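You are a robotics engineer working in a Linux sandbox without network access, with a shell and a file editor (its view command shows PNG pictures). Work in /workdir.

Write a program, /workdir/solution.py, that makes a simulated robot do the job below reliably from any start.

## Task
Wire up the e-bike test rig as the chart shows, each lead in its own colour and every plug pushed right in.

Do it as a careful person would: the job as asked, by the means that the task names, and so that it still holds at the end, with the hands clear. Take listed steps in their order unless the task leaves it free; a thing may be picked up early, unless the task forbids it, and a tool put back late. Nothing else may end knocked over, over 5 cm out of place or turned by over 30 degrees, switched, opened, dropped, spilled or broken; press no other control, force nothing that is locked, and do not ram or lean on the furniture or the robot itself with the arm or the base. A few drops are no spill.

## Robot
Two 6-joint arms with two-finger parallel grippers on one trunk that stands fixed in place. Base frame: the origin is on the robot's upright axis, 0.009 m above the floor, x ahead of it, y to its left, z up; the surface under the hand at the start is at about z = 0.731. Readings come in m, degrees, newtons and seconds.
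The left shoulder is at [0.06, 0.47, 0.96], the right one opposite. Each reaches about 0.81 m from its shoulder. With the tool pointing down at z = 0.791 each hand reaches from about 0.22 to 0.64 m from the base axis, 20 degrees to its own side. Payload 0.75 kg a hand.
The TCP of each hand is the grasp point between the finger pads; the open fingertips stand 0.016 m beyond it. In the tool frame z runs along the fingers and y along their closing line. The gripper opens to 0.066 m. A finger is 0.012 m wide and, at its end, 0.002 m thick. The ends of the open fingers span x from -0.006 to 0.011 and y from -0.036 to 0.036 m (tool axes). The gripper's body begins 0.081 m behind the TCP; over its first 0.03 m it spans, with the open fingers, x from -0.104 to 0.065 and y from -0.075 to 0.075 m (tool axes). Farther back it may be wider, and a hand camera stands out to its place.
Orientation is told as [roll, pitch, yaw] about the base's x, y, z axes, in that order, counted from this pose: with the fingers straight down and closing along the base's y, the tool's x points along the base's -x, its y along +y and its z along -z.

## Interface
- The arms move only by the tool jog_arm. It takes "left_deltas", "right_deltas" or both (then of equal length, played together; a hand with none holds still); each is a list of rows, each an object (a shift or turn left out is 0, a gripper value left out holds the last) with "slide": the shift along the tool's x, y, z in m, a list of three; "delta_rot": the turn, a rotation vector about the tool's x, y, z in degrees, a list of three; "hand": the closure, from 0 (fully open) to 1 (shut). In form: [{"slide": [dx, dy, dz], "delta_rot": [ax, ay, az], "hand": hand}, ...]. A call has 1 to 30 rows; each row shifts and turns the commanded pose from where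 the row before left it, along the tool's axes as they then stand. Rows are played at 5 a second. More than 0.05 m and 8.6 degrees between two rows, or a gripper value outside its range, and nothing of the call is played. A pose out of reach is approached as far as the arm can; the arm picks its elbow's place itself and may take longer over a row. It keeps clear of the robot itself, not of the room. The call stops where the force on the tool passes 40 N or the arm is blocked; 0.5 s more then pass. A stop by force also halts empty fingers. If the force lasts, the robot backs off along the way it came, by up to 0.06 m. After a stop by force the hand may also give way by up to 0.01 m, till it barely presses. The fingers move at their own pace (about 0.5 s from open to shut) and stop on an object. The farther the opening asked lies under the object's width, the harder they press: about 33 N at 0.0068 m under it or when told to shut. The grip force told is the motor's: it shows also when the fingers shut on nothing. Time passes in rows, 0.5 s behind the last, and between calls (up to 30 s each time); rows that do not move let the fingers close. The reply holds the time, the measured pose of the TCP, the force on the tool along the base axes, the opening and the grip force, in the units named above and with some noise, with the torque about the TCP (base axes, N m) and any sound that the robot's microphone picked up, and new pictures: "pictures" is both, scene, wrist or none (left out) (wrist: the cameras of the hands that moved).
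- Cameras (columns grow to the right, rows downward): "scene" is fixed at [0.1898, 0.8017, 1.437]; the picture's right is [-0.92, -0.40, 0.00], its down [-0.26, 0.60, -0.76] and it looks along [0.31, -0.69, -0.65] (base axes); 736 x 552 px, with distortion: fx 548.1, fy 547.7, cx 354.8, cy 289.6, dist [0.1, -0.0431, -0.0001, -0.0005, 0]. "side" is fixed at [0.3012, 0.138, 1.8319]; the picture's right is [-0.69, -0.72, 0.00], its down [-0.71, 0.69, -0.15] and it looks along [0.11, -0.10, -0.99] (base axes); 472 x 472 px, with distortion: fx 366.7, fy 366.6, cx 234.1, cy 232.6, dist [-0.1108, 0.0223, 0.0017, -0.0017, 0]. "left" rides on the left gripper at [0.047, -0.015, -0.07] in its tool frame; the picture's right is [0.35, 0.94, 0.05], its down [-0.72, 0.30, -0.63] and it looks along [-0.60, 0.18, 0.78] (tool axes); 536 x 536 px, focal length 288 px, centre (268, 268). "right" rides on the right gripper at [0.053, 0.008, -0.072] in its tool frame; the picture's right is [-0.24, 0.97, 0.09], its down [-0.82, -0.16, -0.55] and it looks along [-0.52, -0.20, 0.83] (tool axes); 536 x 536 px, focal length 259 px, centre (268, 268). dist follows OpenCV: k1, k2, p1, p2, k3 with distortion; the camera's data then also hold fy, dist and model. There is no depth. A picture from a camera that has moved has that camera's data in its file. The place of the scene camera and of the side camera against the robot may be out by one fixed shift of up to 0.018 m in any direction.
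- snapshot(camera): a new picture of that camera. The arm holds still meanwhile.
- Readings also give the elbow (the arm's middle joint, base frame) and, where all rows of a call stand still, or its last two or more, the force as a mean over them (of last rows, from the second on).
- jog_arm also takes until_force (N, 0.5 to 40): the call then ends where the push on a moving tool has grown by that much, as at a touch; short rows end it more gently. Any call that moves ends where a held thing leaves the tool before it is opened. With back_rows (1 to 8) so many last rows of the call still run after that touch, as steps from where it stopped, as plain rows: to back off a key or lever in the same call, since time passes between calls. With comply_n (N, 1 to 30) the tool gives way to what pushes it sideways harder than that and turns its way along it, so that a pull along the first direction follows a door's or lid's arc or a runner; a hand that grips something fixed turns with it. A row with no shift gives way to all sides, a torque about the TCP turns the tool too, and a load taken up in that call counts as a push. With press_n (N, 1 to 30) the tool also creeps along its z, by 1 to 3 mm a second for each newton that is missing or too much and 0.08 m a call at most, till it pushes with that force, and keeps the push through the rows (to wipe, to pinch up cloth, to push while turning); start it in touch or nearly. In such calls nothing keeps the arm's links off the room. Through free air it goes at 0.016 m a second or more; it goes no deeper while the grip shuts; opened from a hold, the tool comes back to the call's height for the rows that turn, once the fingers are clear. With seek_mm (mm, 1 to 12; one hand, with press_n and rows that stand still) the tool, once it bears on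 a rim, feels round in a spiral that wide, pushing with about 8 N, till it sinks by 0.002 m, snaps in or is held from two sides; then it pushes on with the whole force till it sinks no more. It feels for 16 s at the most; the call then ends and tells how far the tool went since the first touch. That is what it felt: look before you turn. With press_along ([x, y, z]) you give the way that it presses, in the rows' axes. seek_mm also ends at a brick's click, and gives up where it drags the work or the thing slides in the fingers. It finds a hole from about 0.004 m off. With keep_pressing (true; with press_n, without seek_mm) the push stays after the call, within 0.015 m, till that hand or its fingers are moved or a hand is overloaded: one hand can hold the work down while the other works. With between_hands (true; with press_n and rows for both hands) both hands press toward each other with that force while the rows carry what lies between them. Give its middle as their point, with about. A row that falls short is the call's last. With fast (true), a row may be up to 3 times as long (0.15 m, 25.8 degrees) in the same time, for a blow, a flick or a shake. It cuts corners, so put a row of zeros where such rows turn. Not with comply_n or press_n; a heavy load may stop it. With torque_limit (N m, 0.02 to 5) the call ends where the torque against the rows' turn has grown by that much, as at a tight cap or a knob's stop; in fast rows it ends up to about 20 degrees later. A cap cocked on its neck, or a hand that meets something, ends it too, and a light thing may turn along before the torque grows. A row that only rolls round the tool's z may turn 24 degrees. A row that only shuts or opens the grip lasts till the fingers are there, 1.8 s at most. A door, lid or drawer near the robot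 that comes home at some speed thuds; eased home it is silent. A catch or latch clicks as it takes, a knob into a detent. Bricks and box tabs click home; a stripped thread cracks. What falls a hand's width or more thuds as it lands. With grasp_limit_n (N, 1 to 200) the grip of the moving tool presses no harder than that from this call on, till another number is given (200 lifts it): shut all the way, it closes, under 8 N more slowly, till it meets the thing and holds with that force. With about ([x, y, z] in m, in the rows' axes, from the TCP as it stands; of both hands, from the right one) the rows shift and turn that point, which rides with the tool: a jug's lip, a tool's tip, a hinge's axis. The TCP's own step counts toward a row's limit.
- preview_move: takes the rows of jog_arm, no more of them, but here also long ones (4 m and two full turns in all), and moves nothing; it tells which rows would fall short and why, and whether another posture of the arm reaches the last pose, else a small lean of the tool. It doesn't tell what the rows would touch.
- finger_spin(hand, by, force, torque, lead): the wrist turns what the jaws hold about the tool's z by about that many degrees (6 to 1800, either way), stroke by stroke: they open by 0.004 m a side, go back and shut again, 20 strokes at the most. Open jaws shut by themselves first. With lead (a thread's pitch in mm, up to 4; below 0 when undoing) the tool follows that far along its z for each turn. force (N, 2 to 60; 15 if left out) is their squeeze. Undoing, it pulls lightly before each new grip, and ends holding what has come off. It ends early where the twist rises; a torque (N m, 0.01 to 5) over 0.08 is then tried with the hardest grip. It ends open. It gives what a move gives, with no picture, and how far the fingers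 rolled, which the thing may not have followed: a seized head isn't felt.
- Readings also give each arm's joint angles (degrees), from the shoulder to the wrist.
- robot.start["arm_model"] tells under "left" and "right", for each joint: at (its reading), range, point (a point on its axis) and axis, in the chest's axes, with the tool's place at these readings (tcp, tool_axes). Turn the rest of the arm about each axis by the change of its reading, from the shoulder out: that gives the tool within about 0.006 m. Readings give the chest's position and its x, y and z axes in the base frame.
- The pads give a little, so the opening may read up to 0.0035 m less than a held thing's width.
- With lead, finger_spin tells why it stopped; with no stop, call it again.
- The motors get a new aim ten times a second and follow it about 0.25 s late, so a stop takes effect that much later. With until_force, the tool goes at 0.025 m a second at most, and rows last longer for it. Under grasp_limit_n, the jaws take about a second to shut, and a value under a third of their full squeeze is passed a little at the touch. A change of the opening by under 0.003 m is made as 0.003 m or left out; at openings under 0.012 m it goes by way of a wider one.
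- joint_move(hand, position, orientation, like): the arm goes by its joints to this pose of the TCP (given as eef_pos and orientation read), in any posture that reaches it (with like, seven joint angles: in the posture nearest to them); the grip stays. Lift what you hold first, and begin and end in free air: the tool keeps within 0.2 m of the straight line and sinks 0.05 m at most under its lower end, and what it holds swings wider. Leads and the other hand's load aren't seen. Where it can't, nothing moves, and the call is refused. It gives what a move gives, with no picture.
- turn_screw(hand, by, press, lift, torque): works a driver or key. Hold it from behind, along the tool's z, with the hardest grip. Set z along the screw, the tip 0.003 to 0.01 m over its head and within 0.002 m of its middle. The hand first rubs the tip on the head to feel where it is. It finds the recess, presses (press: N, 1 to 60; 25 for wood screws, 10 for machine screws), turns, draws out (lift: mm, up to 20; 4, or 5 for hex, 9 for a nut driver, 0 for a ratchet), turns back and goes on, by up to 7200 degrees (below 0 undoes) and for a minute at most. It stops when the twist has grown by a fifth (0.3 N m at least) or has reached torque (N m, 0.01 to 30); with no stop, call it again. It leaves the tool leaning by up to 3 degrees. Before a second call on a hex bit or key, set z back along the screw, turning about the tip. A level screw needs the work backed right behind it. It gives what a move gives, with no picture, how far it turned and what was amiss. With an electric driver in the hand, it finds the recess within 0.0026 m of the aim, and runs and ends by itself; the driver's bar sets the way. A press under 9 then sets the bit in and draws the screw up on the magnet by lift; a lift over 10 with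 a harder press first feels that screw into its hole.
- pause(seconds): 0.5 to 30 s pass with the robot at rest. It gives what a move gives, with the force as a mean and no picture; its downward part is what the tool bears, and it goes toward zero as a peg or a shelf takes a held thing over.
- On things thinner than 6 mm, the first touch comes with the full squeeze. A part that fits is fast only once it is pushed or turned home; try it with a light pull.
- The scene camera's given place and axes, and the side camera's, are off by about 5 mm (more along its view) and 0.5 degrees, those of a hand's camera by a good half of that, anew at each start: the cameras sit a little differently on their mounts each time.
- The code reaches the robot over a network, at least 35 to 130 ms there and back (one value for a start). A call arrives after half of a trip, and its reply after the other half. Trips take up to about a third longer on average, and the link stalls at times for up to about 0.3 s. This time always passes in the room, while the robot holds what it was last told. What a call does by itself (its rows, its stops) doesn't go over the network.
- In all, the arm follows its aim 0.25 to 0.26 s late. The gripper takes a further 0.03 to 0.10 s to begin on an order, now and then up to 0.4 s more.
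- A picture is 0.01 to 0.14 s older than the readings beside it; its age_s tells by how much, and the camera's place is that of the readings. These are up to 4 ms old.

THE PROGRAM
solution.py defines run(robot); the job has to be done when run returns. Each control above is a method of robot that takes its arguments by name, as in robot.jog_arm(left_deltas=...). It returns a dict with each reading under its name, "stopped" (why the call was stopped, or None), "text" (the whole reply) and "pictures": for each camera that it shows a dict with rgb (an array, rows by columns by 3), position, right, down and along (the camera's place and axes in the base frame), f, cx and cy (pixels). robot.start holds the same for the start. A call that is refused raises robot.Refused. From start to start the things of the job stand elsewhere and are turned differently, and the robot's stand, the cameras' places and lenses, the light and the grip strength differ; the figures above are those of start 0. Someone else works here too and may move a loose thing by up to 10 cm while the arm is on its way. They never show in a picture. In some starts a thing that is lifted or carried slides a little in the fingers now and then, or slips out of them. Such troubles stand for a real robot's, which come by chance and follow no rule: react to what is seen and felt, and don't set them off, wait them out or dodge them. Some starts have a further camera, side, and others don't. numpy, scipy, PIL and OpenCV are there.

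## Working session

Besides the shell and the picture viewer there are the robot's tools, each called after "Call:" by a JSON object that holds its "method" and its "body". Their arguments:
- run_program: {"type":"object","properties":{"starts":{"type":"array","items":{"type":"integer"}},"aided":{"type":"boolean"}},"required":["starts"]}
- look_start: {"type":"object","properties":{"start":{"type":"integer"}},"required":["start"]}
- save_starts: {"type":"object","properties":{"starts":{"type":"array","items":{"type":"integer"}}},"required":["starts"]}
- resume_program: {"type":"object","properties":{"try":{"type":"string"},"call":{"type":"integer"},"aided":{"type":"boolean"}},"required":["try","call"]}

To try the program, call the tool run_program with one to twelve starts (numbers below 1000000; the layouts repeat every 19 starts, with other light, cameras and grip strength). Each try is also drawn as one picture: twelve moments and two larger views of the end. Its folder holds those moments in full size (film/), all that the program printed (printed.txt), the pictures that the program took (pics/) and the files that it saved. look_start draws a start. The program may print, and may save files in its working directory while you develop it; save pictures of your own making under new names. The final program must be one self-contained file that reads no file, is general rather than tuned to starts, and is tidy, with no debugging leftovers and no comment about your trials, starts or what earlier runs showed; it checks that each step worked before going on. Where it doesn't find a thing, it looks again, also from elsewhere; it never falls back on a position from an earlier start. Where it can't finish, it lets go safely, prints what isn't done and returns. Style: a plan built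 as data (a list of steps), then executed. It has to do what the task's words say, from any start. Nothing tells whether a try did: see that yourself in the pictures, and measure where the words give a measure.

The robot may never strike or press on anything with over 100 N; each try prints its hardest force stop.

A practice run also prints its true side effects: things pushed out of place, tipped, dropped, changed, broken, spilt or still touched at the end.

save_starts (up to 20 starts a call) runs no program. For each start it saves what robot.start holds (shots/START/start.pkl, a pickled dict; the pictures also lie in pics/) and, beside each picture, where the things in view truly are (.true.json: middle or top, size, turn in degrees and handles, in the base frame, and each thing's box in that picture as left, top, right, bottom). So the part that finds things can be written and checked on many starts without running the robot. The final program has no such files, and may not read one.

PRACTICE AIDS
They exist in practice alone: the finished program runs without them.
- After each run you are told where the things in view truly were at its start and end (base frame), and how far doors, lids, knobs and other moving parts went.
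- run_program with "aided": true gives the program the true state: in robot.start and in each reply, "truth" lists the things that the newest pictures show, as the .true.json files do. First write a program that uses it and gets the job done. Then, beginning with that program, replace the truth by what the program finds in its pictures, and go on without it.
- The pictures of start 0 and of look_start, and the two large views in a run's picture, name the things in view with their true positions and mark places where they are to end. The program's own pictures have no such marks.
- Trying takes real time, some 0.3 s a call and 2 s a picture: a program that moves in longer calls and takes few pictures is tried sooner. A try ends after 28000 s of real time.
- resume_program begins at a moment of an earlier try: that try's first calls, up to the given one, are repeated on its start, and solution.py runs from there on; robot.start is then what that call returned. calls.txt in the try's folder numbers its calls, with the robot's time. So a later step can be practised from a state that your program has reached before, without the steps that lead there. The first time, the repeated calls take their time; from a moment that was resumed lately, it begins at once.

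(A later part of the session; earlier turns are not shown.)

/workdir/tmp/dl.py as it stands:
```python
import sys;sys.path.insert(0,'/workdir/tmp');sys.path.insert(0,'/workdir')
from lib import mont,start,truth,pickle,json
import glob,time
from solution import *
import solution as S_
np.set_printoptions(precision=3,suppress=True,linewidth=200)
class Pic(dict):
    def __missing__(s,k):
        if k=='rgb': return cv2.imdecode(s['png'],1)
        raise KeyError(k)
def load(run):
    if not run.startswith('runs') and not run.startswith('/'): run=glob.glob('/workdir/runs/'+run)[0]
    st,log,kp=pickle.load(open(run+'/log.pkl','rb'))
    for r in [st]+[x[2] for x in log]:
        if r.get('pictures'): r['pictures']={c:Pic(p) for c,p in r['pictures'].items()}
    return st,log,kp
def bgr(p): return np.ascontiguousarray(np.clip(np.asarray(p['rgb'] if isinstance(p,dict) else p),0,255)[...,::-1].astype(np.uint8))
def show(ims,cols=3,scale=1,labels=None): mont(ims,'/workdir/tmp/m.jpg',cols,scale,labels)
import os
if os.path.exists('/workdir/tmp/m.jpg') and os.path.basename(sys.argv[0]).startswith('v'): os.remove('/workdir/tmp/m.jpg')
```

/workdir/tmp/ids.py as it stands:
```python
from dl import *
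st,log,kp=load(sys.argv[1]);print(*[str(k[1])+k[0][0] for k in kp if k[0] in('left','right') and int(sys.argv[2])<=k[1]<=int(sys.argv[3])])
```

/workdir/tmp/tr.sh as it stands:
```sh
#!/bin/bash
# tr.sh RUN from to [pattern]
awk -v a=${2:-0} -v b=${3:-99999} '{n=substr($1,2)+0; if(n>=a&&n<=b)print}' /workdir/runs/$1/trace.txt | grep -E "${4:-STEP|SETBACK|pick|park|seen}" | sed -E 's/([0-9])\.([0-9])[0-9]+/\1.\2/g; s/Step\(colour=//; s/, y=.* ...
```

```bash
cd /workdir/tmp; ./tr.sh 026_start14 490 690 "SETBACK|pick|park|retilt|grasp" 110 30 | sed -E 's/ \[[-0-9. ]*\]?$//' | grep -v SETB; ./tr.sh 026_start14 490 535 "lower" 110 30; python3 ids.py 026_start14 490 535; ./tr.sh 026_start17 430 700 "SETBACK|pick|entry|retilt|held|seen g|!!" 120 45 | sed -E 's/ \[[-0-9. ]*\]?$//' | grep -v SETB
```

```text
#502 pick 16.0 right [-82.4 56.5 -13.7] 82.0 [25.0 0.0 -90.0] False
#508 grasp -90.0 28.0 0.0
#521 pick 17.0 left [-81.8 55.6 -12.3] 82.1 [31.0 -9.0 -3.0] True
#525 pick 15.9 right [-81.8 56.1 -12.7] 80.6 [35.0 0.0 -60.0] False
#531 grasp -60.0 26.0 0.0
#538 pick 17.1 right [-81.7 56.6 -13.2] 81.5 [25.0 0.0 -60.0] False
#544 grasp -60.0 26.0 0.0
#551 pick 17.2 right [-81.5 56.1 -12.6] 81.3 [25.0 0.0 -60.0] False
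#557 grasp -60.0 26.0 0.0
#564 pick 16.4 right [-81.8 55.4 -12.2] 82.1 [37.0 -9.0 -3.0] True
#571 grasp -8.0 30.0 1.8
#576 pick 2.4 left [-213.1 385.7 -35.2] 91.3 [31.0 0.0 -3.0] True
#582 grasp -3.0 30.0 11.2
#609 pick 0.7 left [-233.4 256.7 -31.6] 98.7 [25.0 0.0 -3.0] True
#615 grasp -3.0 30.0 11.2
#653 pick 9.9 right [-99.6 12.7 -28.7] 102.5 [25.0 -9.0 -3.0] True
#660 grasp -8.0 20.0 11.5
#505 lower [-2.3 -1.2 1.9 -0.4 0.4 -0.3] [-2.6 -3.4 2.7]
#506 lower [-1.4 -0.3 -0.1 -0.3 0.4 -0.4] [-5.4 -6.3 6.6]
#507 lower [-0.8 0.0 -0.2 -0.1 0.3 -0.5] [-5.4 -6.9 8.2]
#528 lower [0.5 -1.0 3.7 0.1 -0.1 -0.2] [-3.5 -3.3 2.4]
#529 lower [0.3 0.1 -0.2 0.0 0.2 0.2] [-3.4 -2.4 1.9]
#530 lower [0.6 0.6 -0.9 0.3 0.0 0.3] [-1.9 -2.1 8.1]
493r 494r 496l 498r 500l 502r 503r 513l 515r 517l 519r 521l 522l 523l 525r 526r
#453 pick 15.5 left [-217.0 273.0 -33.0] 57.7 [0.0 18.0 2.0] True
#459 held 0.7 [1.2 -0.5 13.0] [56.2 3.2 10.1] tip [-214.1 276.8 28.4] [47.8 -10.7] w 11.2
#460 retilt 6.1 [-119.2 24.9 -18.2] 28.6 32.0
#471 held 0.9 [16.4 0.3 18.9] [54.2 0.4 18.3] tip [-95.5 37.2 40.6] [26.3 13.0] w 11.6
#472 held 1.0 [16.5 0.2 18.2] [54.4 0.3 17.8] tip [-38.5 -17.8 29.4] [0.2 0.4] w 11.6
#472 entry 1.4 -14.0
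#474 held 1.0 [16.7 0.1 17.9] [54.5 0.3 17.4] tip [-6.7 -20.1 2.1] [-0.0 0.5] w 11.6
#493 !! 730.0 stopped in row 2 (left hand): the arm was blocked; the commanded pose is now the measured one
#494 held 0.9 [16.1 0.1 16.5] [56.2 1.0 10.9] tip [6.4 -21.8 -1.8] [1.3 5.7] w 11.2
#497 seen green -0.0 0.9 [5.9 -0.2 -1.3]
#500 seen green -0.0 0.8 [6.6 0.6 -1.1]
#503 held 0.8 [0.1 0.4 17.9] [53.9 0.6 19.1] tip [5.6 -19.0 -2.0] [-1.2 5.4] w 11.6
#514 held 0.8 [-3.8 0.0 16.2] [55.8 -0.1 12.6] tip [6.6 -18.9 -1.8] [-1.1 11.5] w 11.1
#517 seen green -0.0 0.6 [5.7 0.5 -2.2]
#518 seen green -0.0 0.8 [6.7 0.9 -2.7]
#521 held 0.8 [5.0 0.5 17.1] [56.2 -0.1 11.1] tip [5.8 -19.7 1.4] [0.2 13.9] w 11.2
#534 held 0.7 [-0.1 0.2 14.1] [56.5 0.1 9.5] tip [6.1 -19.5 0.0] [-1.3 14.0] w 11.2
#544 !! 796.1 stopped in row 2 (right hand): the arm was blocked; the commanded pose is now the measured one
#547 seen green -0.0 0.8 [5.5 0.2 -1.6]
#549 seen green -0.0 0.8 [6.2 0.5 -2.3]
#552 held 0.9 [7.3 0.4 15.2] [56.4 -0.0 9.8] tip [5.5 -19.8 1.6] [0.1 14.6] w 11.2
#564 !! 820.4 stopped in row 2 (right hand): the arm was blocked; the commanded pose is now the measured one
#565 held 0.7 [2.8 0.5 12.0] [56.9 -0.0 6.5] tip [5.3 -20.1 1.5] [-0.8 17.0] w 11.2
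#568 seen green -0.0 0.8 [5.1 0.2 -1.4]
#570 seen green -0.0 0.9 [5.9 0.9 -2.8]
#573 held 0.8 [5.9 0.3 16.4] [56.2 -0.4 10.7] tip [5.2 -19.9 1.3] [0.6 13.9] w 11.2
#586 !! 846.4 stopped in row 2 (right hand): the arm was blocked; the commanded pose is now the measured one
#587 held 0.6 [3.6 0.7 12.9] [56.8 -0.3 7.0] tip [6.1 -19.8 2.0] [-0.5 16.5] w 11.2
#590 seen green -0.0 0.8 [4.7 0.4 -2.2]
#593 pick 2.0 left [-254.2 255.8 -31.5] 102.3 [31.0 9.0 -3.0] True
#601 held 0.9 [2.4 0.1 18.0] [48.4 0.3 30.6] tip [-251.4 256.1 31.0] [56.0 -1.7] w 11.6
#602 held 0.9 [2.6 -0.2 17.5] [49.1 0.0 29.4] tip [-39.4 269.5 32.3] [0.3 1.2] w 11.6
#602 entry 0.6 0.0
#604 held 1.0 [2.7 -0.2 17.4] [49.2 0.0 29.2] tip [-7.0 269.9 3.2] [-0.0 0.8] w 11.6
#628 seen green 0.2 1.0 [11.0 0.0 -0.7]
#633 seen green -0.0 0.8 [5.3 0.5 -1.8]
#634 seen green -0.0 0.8 [5.3 -0.0 -1.7]
#637 seen green 0.2 0.8 [11.2 0.0 -0.7]
#639 seen green -0.0 0.8 [5.2 0.4 -2.3]
#642 held 0.9 [5.1 0.3 17.7] [55.5 0.4 14.2] tip [5.0 -19.5 0.1] [-0.6 10.7] w 11.2
```

```bash
cd /workdir && wc -l src/* && ls tmp | head -100 && ls -d runs/* 2>/dev/null | tail -5; ls
```

```text
   22 src/00_head.py
  104 src/10_geom.py
  138 src/20_print.py
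   81 src/30_rig.py
   61 src/35_chart.py
  285 src/40_plugs.py
  290 src/50_arm.py
  290 src/60_cell.py
  170 src/70_pick.py
  177 src/80_insert.py
  167 src/85_park.py
  227 src/90_plan.py
 2012 total
O.npy
ba.py
ba0.pkl
ba1.pkl
ba2.py
ba3.py
ba4.py
ba5.py
base0.py
blob.py
cal_kin.py
cal_plug.py
cal_text.py
cams7.pkl
dev_head.py
dev_tail.py
dl.py
e1.py
e10.py
e2.py
e3.py
e4.py
e5.py
e6.py
e7.py
e8.py
e9.py
ed.py
exp1.py
exp1b.py
exp2.py
exp3.py
exp4.py
exp4a.py
exp5.py
exp6.py
exp7.py
flex.py
full.py
held.pkl
hues.py
ids.py
k2.py
kin.py
lg.py
lib.py
m.jpg
m1.jpg
m2.jpg
mont.py
ps.py
reg0.pkl
rigcams.pkl
short.py
show.py
src_015
src_020
src_024
src_025
src_old
st.py
state.py
stiff.py
survey.py
t1.py
t10.py
t11.py
t12.py
t13.py
t14.py
t15.py
t16.out
t16.py
t17.py
t18.py
t19.py
t2.py
t20.py
t21.py
t22.py
t23.py
t24.py
t25.py
t26.py
t27.py
t28.py
t29.py
t3.py
t30.py
t31.py
t32.py
t33.py
t34.py
t35.py
t36.py
t37.py
t39.py
t4.py
t40.py
t5.py
runs/026_start13
runs/026_start14
runs/026_start15
runs/026_start17
runs/026_start18
mk.sh
pics
runs
shots
solution.py
src
start0
tmp
```

```bash
cd /workdir && cat src/00_head* src/60_cell* src/70_pick*
```

```text
"""Wire up the e-bike test rig as its chart shows.

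The hand cameras find the rig by its lettering and read the chart and the port
labels. From these a plan is built, one step for each plug. A plug is picked up
with its pin towards the hand camera, so that pin and socket are seen together;
it is steered into the socket by eye, pushed home, and checked after letting go.

Rig frame: origin in the middle of the row of sockets, x into them, y to the
left, z up. Lengths are in metres; angles in radians unless they say otherwise.
"""
from collections import namedtuple
from contextlib import suppress
from functools import lru_cache
from itertools import combinations, permutations, product

import cv2
import numpy as np
from scipy.optimize import linear_sum_assignment
from scipy.spatial.transform import Rotation

X, Y, Z = np.eye(3)
DEG = np.pi / 180


# -------------------------------------------------------- moving and looking

STILL = {"slide": [0, 0, 0]}
CARRY_Z = 0.032
TRUNK_FRONT = 0.205  # in the base frame


class Setback(Exception):
    """Something did not work this time."""


class Snag(Setback):
    """The hand was held up on its way."""


def closure(opening):
    return float(np.clip(1 - opening / FULL_OPENING, 0, 1))


@lru_cache(64)
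def hand_points(opening):
    """Points on the hand in tool axes: the fingers' edges, then the gripper's body and camera."""
    fingers = [(0.001 + edge * (0.007 + 0.25 * back), side * (opening / 2 + outer * (0.002 + 0.41 * back)),
                FINGERTIP - back)
               for back in np.linspace(0, 0.097, 13) for edge in (-1, 1) for side in (-1, 1) for outer in (0, 1)]
    body = list(product(np.linspace(-0.104, 0.065, 9), (-0.03, -0.01, 0.01, 0.03), (-0.081, -0.125)))
    camera = list(product((0.035, 0.075), (-0.035, 0.035), (-0.07, -0.1)))
    return np.array(fingers), np.array(body + camera)


def from_trunk(arm, tool):
    return (arm.rig @ tool)(hand_points(0)[1])[:, 0].min() - TRUNK_FRONT


def clearance(arm, tool, opening, filled=()):
    """How far the hand is from the rig, from plugs in these sockets and, with its body, from table and trunk."""
    fingers, body = (tool(points) for points in hand_points(opening))
    x, y, z = np.vstack([fingers, body]).T
    gaps = [np.maximum(front - x, z - top) for front, top in RIG_STEPS]
    gaps += [np.max([-0.045 - x, np.abs(y - socket) - 0.008, z - 0.008], axis=0) for socket in filled]
    return min(np.min(gaps), body[:, 2].min() - TABLE_Z - 0.012, from_trunk(arm, tool))


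def straight_path(arm, poses):
    """Postures along straight lines through the poses."""
    path = [arm.q]
    for pose in poses:
        q = arm.joints_for(pose, path[-1])
        if arm.linkage.room(q) < 0:
            raise Setback(f"the {arm.side} arm cannot reach there")
        path.extend(arm.linkage.route(path[-1], q)[1:])


class Cell:
    """The robot at the rig. Poses are those of the hand's TCP in the rig frame."""

    def __init__(self, robot):
        self.robot = robot
        self.arms = [Arm(robot.start, side) for side in ("left", "right")]
        self.marks = []
        self.filled = {}  # for the y of each socket that holds a plug, its colour
        self.leads = np.full(GRID.shape[:2], -1)  # the lead colour last seen at each point of the table
        self.hints = {}  # for each colour, the y at which to look first for its plugs
        self.picks = []  # the step and the posture of every pick so far
        self.laid = {}  # for a step, where its plug was last laid down
        self.trailing = {}  # for a step, the heading of the lead's other plug
        self.troubles = {}  # for each step of the plan, its last setback

    def anchors(self, colour):
        """Where the lead's cord leaves those of its plugs that are in sockets, as seen from above."""
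        return [np.array([-0.045, y, LYING_Z]) for y in self.filled if self.filled[y] == colour]

    def note(self, reply):
        for arm in self.arms:
            arm.read(reply)
        return reply

    def resync(self, arm):
        """Make the arm's command known again, by ordering it outright to where it stands."""
        pose = arm.at_ease()
        angles = Rotation.from_matrix(pose.R @ FINGERS_DOWN).as_euler("xyz", degrees=True)
        with suppress(self.robot.Refused):
            self.note(self.robot.joint_move(hand=arm.side, position=pose.p.tolist(), orientation=angles.tolist(),
                                            like=np.insert(arm.q * arm.linkage.sense / DEG, 2, 0).tolist()))
            arm.command, arm.astray = pose, False

    def play(self, arm, rows, look=False, **options):
        """Play the arm's rows. Returns the last reply."""
        for first in range(0, len(rows), 30):
            options[arm.side + "_deltas"] = rows[first:first + 30]
            options["pictures"] = "wrist" if look and first + 30 >= len(rows) else "none"
            reply = self.note(self.robot.jog_arm(**options))
            if reply["stopped"] or "out of reach" in reply["text"]:
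                arm.command, arm.astray = arm.reading if reply["stopped"] else arm.at_ease(), True
                raise Snag(f"a move was cut short ({reply['stopped'] or 'out of reach'})")
        return reply

    def follow(self, arm, path, pace=1.0, opening=None, look=False):
        """Take the arm through the postures in free air; with look, return the view from the last."""
        swings = np.abs(np.diff(path, axis=0)).max(axis=1) / (11 * DEG) + 1e-9
        rows = arm.rows(arm.commands(path), pace, swings) + [STILL] * (2 if look else 1)
        if opening is not None:
            rows[0]["hand"] = closure(opening)
        reply = self.play(arm, rows, look, fast=pace > 1)
        miss = np.linalg.norm(arm.tool.p - arm.tool_at(path[-1]).p)
        if miss > 0.04 or np.abs(arm.q - path[-1]).max() > 45 * DEG:
            arm.command, arm.astray = arm.at_ease(), True
            self.resync(arm)
            raise Snag(f"the {arm.side} arm did not follow")
        arm.learn_slack(path)
        return self.view(arm, reply) if look else None

    def move(self, arm, *poses, **manner):
        """Take the hand straight through poses that are close by."""
        return self.follow(arm, straight_path(arm, poses), **manner)

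    def view(self, arm, reply, learn=True):
        view = View(reply["pictures"][arm.side], arm.tool @ arm.seat, arm.seat, arm.palette)
        if self.marks:
            view.agree = arm.calibrate(view, self.marks, learn=learn)
            arm.palette.learn(view)
            view.rgb /= arm.palette.white
        keep(arm.side, (view.pose.p, view.pose.R)); keep("looks", (arm.seat.p, arm.seat.R, arm.palette.white, arm.palette.hues))
        return view

    def fly(self, arm, q, pace=2.0, tries=3, **manner):
        """Take the hand to a posture by a way that keeps clear of the table and the rig."""
        if arm.tool.p[2] < CARRY_Z - 0.005:
            lift = (CARRY_Z + 0.012 - arm.tool.p[2]) * Z - min(from_trunk(arm, arm.tool), 0) * X
            self.move(arm, arm.tool.shifted(lift), pace=0.5)
        if arm.astray:
            self.resync(arm)
        path = max((arm.linkage.route(arm.q, q, arch) for arch in (0, 0.03, 0.07, 0.14)),
                   key=lambda path: min(0.015, *(clearance(arm, arm.tool_at(q), arm.width, self.filled)
                                                 for q in path)))
        try:
            return self.follow(arm, path, pace, **manner)
        except Setback:
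            if tries > 1 and abs(arm.q[4]) < 8 * DEG:  # the wrist has stuck where it is straight
                return self.fly(arm, q, 0.9 * pace, tries - 1, **manner)
            raise

    def rest(self, arm):
        """Let the hand wait high up in front of its own shoulder."""
        pose = Pose(arm.linkage.shoulder + (0.3, -0.04 * arm.sign, 0.02), FINGERS_DOWN)
        if np.linalg.norm(arm.reading.p - pose.p) > 0.05:
            self.fly(arm, arm.linkage.inverse(pose))

    def travel(self, arm, choice, **manner):
        """Fly to the chosen posture, with the other hand out of the way."""
        if choice.cost == np.inf:
            raise Setback(f"the {arm.side} arm cannot reach there")
        self.rest(self.arms[arm is self.arms[0]])
        return self.fly(arm, choice.q, **manner)

    def look_at(self, target, ray, distance, headings, arms=None, inward=12 * DEG):
        """Look at the target along about this ray, with the arm that does so most easily.

        The line of sight leans inward from the fingers' direction, towards their tips.
        """
        def choices(distance):
            sight = about(Y, -inward) @ Z
            for heading, tilt, roll in product(headings, range(-70, 51, 10), (-30, -15, 0, 15, 30)):
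                R = attitude(heading * DEG, tilt * DEG, roll * DEG)
                askew = np.arccos(min(R @ sight @ unit(np.array(ray)), 1)) / DEG
                for arm in (arms or self.arms) if askew < 40 else ():
                    pose = Pose(target - R @ (distance * sight + arm.seat.p), R)
                    q = arm.joints_for(pose)
                    if clearance(arm, pose, FULL_OPENING) > 0.035:
                        cost = 0.4 * arm.linkage.strain(q) + (askew / 12) ** 2 + 0.3 * np.abs(q - arm.q).max()
                        yield Choice(cost, q, arm)

        for stretch in (1, 1.3, 1.7):
            best = cheapest(choices(stretch * distance))
            if best.cost < np.inf:
                return self.travel(best.what, best, look=True, opening=FULL_OPENING)
        raise Setback("no hand can look there")


# -------------------------------------------------------------------- survey

def find_rig(cell):
    """Find the rig with one hand's camera, and give both arms that first idea of its place."""
    for y, tilt, arm in product((0.17, 0.31, 0.05, 0.45), (-42, -30), cell.arms):
        pose = Pose((0.36, y * arm.sign, 0.94), attitude(np.pi, tilt * DEG))
        view = cell.travel(arm, cheapest(arm.postures(pose)), look=True)
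        rig, agree = spot_rig(view)
        trace("spot", arm.side, agree)
        if agree >= 17:
            for each in cell.arms:
                each.rig = Pose(rig.p, about(Z, rotvec(rig.R)[2]))
            cell.marks = controller_marks() + socket_marks()
            arm.calibrate(view, cell.marks, guess=rig.inv() @ view.pose)
            return
    raise Setback("the rig was not found")


def read_labels(cell):
    """The names on the port blocks, from left to right."""
    fixed, legend = controller_marks() + socket_marks(), Legend(PORT_NAMES)
    cell.marks = fixed + [mark for name, y in product(PORT_NAMES, BLOCK_Y)
                          for mark in label_marks(name, y, len(name))]
    for y, distance in ((0.2, 0.3), (0.26, 0.24), (0.14, 0.34)):
        for side in (1, -1):
            with suppress(Setback):
                view = cell.look_at((0, y * side, 0.01), (1, 0, -1), distance, [180])
                if view.agree:
                    legend.add(label_scores(view))
        trace("labels", legend.reading(), np.sort(legend.scores)[:, -2:])
        if legend.reading():
            cell.marks = fixed + [mark for name, y in zip(legend.reading(), BLOCK_Y)
                                  for mark in label_marks(name, y, 2)]
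            return legend.reading()
    raise Setback("the port labels could not be read")


def read_chart(cell):
    """The lead colour and the port name for each of the controller's sockets."""
    legends = Legend(COLOURS), Legend(PORT_NAMES)
    for y, up in ((0.02, 0.02), (0.02, -0.05), (0.02, 0.08), (-0.08, 0), (0.12, 0), (-0.08, 0.08), (0.12, -0.08)):
        with suppress(Setback):
            view = cell.look_at(CHART_MIDDLE + y * Y + up * CHART_UP, (1, 0, -0.35), 0.48, [165, 180, 195])
            for legend, scores in zip(legends, chart_scores(view)):
                legend.add(scores)
                trace("chart", legend.reading(), np.sort(legend.scores)[:, -2:])
        if all(legend.reading() for legend in legends):
            return list(zip(*(legend.reading() for legend in legends)))
    raise Setback("the chart could not be read")


def tune(cell, arm):
    """Look at the rig with the hand turned several ways, to learn how its camera truly sits."""
    y = np.clip(arm.rig.inv()(arm.linkage.shoulder)[1] * arm.sign - 0.3, 0.22, 0.33) * arm.sign
    for distance, headings in ((0.3, [160, 180, 200]), (0.19, [-90, -60, 60, 90]), (0.19, [-20, 0, 20])):
        with suppress(Setback):
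            cell.look_at((0, y, 0.01), (0.5, 0, -1), distance, headings, [arm])


def loose_plugs(cell, view):
    """The plugs that lie loose in this view. Also notes where the leads run."""
    top, shown = top_view(view)
    names = np.where(shown, view.palette.names(top), -1)
    cell.leads = np.where(shown & past_fingers(view, GRID) | (names >= 0), names, cell.leads)
    plugs = [plug for plug in lying_plugs(view, names, top.max(axis=2))
             if all(apart(view.on_level(view.project(plug.middle), 0), plugged(colour, y).middle) > 0.018
                    for y, colour in cell.filled.items() if colour == plug.colour)]
    trace("loose", *[f"{p.colour}({p.middle[0]*1e3:.0f},{p.middle[1]*1e3:.0f},{p.middle[2]*1e3:.1f},{p.heading/DEG:.0f},{p.axis[2]/DEG:.0f},{p.share*100:.0f}%)" for p in plugs])
    keep("loose", [tuple(p) for p in plugs])
    return plugs


def look_at_table(cell, y, x=-0.135, ray=-Z, distance=0.34):
    return loose_plugs(cell, cell.look_at((x, y, TABLE_Z), ray, distance, (-20, 0, 20, 160, 180, 200), inward=22 * DEG))


def cord_ends(cell, colour):
    """Where the lead was last seen to end, away from its socket: a guess at a plug that cannot be made out."""
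    points = GRID[(cell.leads == COLOURS.index(colour)) & OPEN_TABLE]
    points = points[::1 + len(points) // 600]
    ends = []
    for point in points:
        near = points[apart(points, point) < 0.04]
        if len(near) > len(points) / 25 and all(apart(point, anchor) > 0.06 for anchor in cell.anchors(colour)):
            ends.append((point, point - near.mean(axis=0)))
    ends.sort(key=lambda end: np.linalg.norm(end[1]))
    return [Plug(colour, point - 0.005 * unit(outward), unit(outward)) for point, outward in ends[-1:]]


def find_plugs(cell, colour):
    """Look for the lead's loose plugs, first where they are likely to be, then from elsewhere."""
    hint = np.clip(cell.hints.get(colour, 0), -0.32, 0.32)
    places = sorted((hint, -0.3, -0.1, 0.1, 0.3), key=lambda y: abs(y - hint) + (0 < abs(y - hint) < 0.08))
    count, plugs = 2 - len(cell.anchors(colour)), []
    cell.leads[cell.leads == COLOURS.index(colour)] = -1
    for sight in ((-0.135, 0.1 * X - Z, 0.34), (-0.12, 0.45 * X - Z, 0.25), (-0.23, -0.2 * X - Z, 0.28)):
        for y in places:
            with suppress(Setback):
                seen = look_at_table(cell, y, *sight)
                plugs = distinct(plugs + [plug for plug in seen if plug.colour == colour])[:count]
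            if sum(plug.share > 0.7 for plug in plugs) == count:
                break
        if plugs:
            return plugs
    plugs = cord_ends(cell, colour)
    if not plugs:
        raise Setback(f"no loose {colour} plug was found")
    return plugs


# ------------------------------------------------------------------ picking up

# How to take a lying plug: the hand's lean, the fingers' place along the body and their opening.
Grip = namedtuple("Grip", "tilt roll along opening", defaults=(25 * DEG, 0, -0.003, 0.024))
HOVER_OPENING = 0.036
LEG = 0.19  # a lead is a springy U; this is the length of each of its two fairly stiff legs
CORD_ALONG = -0.02  # a grip farther back than this takes the plug by its cord


def grip_pose(plug, grip):
    """The hand round the lying plug, with its lowest fingertip on the table."""
    R = attitude(plug.heading, grip.tilt + np.arcsin(plug.axis[2]), grip.roll)
    overlap = (BODY_RADIUS - np.abs(R[2, :2]) @ (0.007, BODY_RADIUS)) / -R[2, 2]
    middle = plug.middle - np.clip(plug.middle[2] - LYING_Z, -0.003, 0.003) * Z
    return Pose(middle + grip.along * plug.axis - R @ (0.001, 0, FINGERTIP - overlap), R)


def in_hand(plug, grip):
    return plug.moved(grip_pose(plug, grip).inv())


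def tightness(room):
    return (max(0.008 - room, 0) / 0.003) ** 2


def descents(cell, arm, pose, plug, opening):
    """The postures from which the hand can be lowered to this pose at a plug on the table."""
    hover = pose.shifted(0.07 * Z - 0.03 * direction(plug.heading))
    for strain, q, _ in arm.postures(pose, hover):
        room = min(clearance(arm, pose, opening, cell.filled), clearance(arm, hover, HOVER_OPENING, cell.filled))
        if room > 0:
            yield Choice(strain + tightness(room), q)


def straightened(cell, plug, grip):
    """The plug as it would lie if its cord ran straight to it from where this grip takes hold."""
    if grip.along > CORD_ALONG:
        return plug
    cord = cv2.GaussianBlur(0.7 * (cell.leads == COLOURS.index(plug.colour)) + 0.3 * (cell.leads >= 0), (0, 0), 1.5)
    point, heading = plug.middle + CORD_ALONG * plug.axis, plug.heading
    point[2], bends = LYING_Z, np.linspace(-0.7, 0.7, 21)
    for _ in range(round((CORD_ALONG - grip.along) / 0.01)):
        probes = point - direction(heading + bends)[:, None] * np.linspace(0.005, 0.025, 9)[:, None]
        heading += bends[np.argmax(on_grid(cord, probes).mean(axis=1) - 0.1 * bends ** 2)]
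        point = point - 0.01 * direction(heading)
    return Plug(plug.colour, point - grip.along * direction(heading), direction(heading))


def crowding(cell, plug, grip):
    """The cost of the leads that lie where the fingers come down for this grip, or worse, on what they take."""
    offsets = GRID[cell.leads >= 0] - plug.middle
    ahead, aside = offsets @ direction(plug.heading), np.abs(offsets @ direction(plug.heading + np.pi / 2))
    own = (cell.leads[cell.leads >= 0] == COLOURS.index(plug.colour)) & (aside < BODY_RADIUS + 0.0025)
    under = (np.abs(ahead - grip.along - 0.002) < 0.009) & (aside < grip.opening / 2 + 0.004)
    return np.where(aside < 0.005, 24, 6)[under & ~own].sum() * (GRID_STEP / 0.01) ** 2


def free_grip(cell, arm, plug, grip):
    """The grip with the fingers placed where the leads are least in their way."""
    def cost(other):
        room = clearance(arm, grip_pose(plug, other), other.opening, cell.filled)
        return (crowding(cell, plug, other) + tightness(room)
                + ((other.along - grip.along) / 0.005) ** 2 + (grip.opening - other.opening) / 0.01)

    openings = (min(grip.opening, 0.02), grip.opening, grip.opening + 0.006 * (abs(grip.roll) < 12 * DEG))
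    return min((grip._replace(along=grip.along + shift, opening=opening)
                for shift, opening in product((-0.005, -0.0025, 0, 0.0025, 0.005), openings)), key=cost)


def grips_plug(arm):
    return 0.009 < arm.width < 0.0145


def see_held(arm, view, trust=1.0):
    """Find the held plug in the hand's view. Returns it in the rig frame.

    One view tells its distance and pitch only roughly; a small change of these is trusted by this much.
    """
    def edges(_, plug):
        points, normals = upper_edges(view, plug)
        camera_side = view.tool.R[:, 1] * np.sign(arm.seat.p[1])
        shown = ((points - plug.middle) @ camera_side < 0.0045) | past_fingers(view, points)
        return points[shown], normals[shown]

    if not grips_plug(arm):
        raise Setback("the fingers hold no plug")
    known = arm.held._replace(axis=unit(arm.held.axis * (1, 0, 1)))
    seen = clearest(fit_plug(view, known.shifted(slip * known.axis).moved(view.tool),
                             (0.004, 0.002, 0.003, 0.006, 0.2), 0.003, edges)
                    for slip in (0, -0.004, 0.004, -0.008, 0.008)).moved(view.tool.inv())
    trace("held", seen.share, seen.middle * 1e3, seen.axis / DEG, "tip", seen.moved(view.tool).tip * 1e3, seen.moved(view.tool).axis[1:] / DEG, "w", arm.width * 1e3)
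    keep("plug", tuple(seen.moved(view.tool)))
    if seen.share < 0.52:
        raise Setback("the plug does not lie right in the fingers")
    if seen.axis @ known.axis > np.cos(12 * DEG) and np.linalg.norm(seen.middle - known.middle) < 0.006:
        ray = unit(seen.middle - arm.seat.p)
        seen = Plug(seen.colour, seen.middle + (1 - trust) * ray * ((known.middle - seen.middle) @ ray),
                    unit(seen.axis + (1 - trust) * (known.axis - seen.axis)))
    arm.held = seen
    return seen.moved(view.tool)


def entangled(view, plug):
    """Whether another lead runs over the held plug's body."""
    names = view.palette.names(view.colours(plug.middle + np.outer(np.linspace(-0.014, 0.014, 28), plug.axis)))
    return np.mean((names >= 0) & (names != COLOURS.index(plug.colour))) > 0.14


def ease_off(cell, arm):
    """Take the push off the hand."""
    with suppress(Setback):
        cell.play(arm, arm.rows([arm.at_ease()], 0.25))


def let_go(cell, arm, opening=Grip().opening):
    ease_off(cell, arm)
    arm.held = None
    cell.play(arm, [{"hand": closure(opening)}])


def settle(cell, arm, pose, free):
    """Set the fingertips gently down on the table in this pose; in the air the upward force reads as free."""
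    for rise in (0.004, 0, -0.003, -0.006, -0.009, -0.012):
        path = straight_path(arm, [pose.shifted(rise * Z)])
        cell.play(arm, arm.rows(arm.commands(path), 0.15) + [STILL])
        trace("lower", arm.tool.minus(pose) * MMDEG, arm.force)
        if arm.force[2] > free + 7 or rise < 0 and arm.tool.p[2] < pose.p[2] - rise / 2:
            break
    if arm.force[2] > free + 12:
        ease_off(cell, arm)


def lower(cell, arm, pose, **manner):
    """Bring the hand down onto the table from above. Returns how the upward force reads in the air."""
    cell.move(arm, pose.shifted(0.05 * Z), pose.shifted(0.018 * Z), pace=0.4, **manner)
    free = arm.force[2]
    settle(cell, arm, pose, free)
    return free


def take(cell, arm, plug, grip):
    """Close the fingers on the plug or its cord, and lift it. Returns the view of it."""
    arm.held, pose = in_hand(plug, grip), grip_pose(plug, grip)
    cell.play(arm, [{"hand": 1}, STILL])
    trace("grasp", grip.along * 1e3, grip.opening * 1e3, arm.width * 1e3)
    by_cord = grip.along < CORD_ALONG
    if not (arm.width > 0.001 if by_cord else grips_plug(arm)):
        raise Setback("the fingers did not get the lead")
    back = -direction(plug.heading)
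    drawn = pose.shifted(0.008 * Z + 0.025 * back)
    buried = not by_cord and crowding(cell, plug, Grip(along=BODY_LENGTH / 2, opening=0)) > 6
    way = [drawn] if buried and clearance(arm, drawn, arm.width, cell.filled) > 0.003 else []
    return cell.move(arm, *way, pose.shifted((CARRY_Z - plug.middle[2]) * Z + 0.02 * back), pace=0.3, look=True)


def pick_up(cell, arm, plug, grip):
    """Take up a lying plug with about this grip. Returns the view of it in the fingers."""
    arm.taken = straightened(cell, plug, grip)
    grip = free_grip(cell, arm, arm.taken, grip)
    lower(cell, arm, grip_pose(arm.taken, grip), opening=grip.opening)
    return take(cell, arm, arm.taken, grip)


def laying_pose(held, spot, roll=0.0):
    """The hand's pose that puts the held plug where the spot plug is."""
    R = attitude(0, np.arctan2(held.axis[2], held.axis[0]))
    R = about(Z, spot.heading) @ about(X, roll) @ turn(np.cross(R @ held.axis, X)) @ R
    return Pose(spot.middle - R @ held.middle, R)
```

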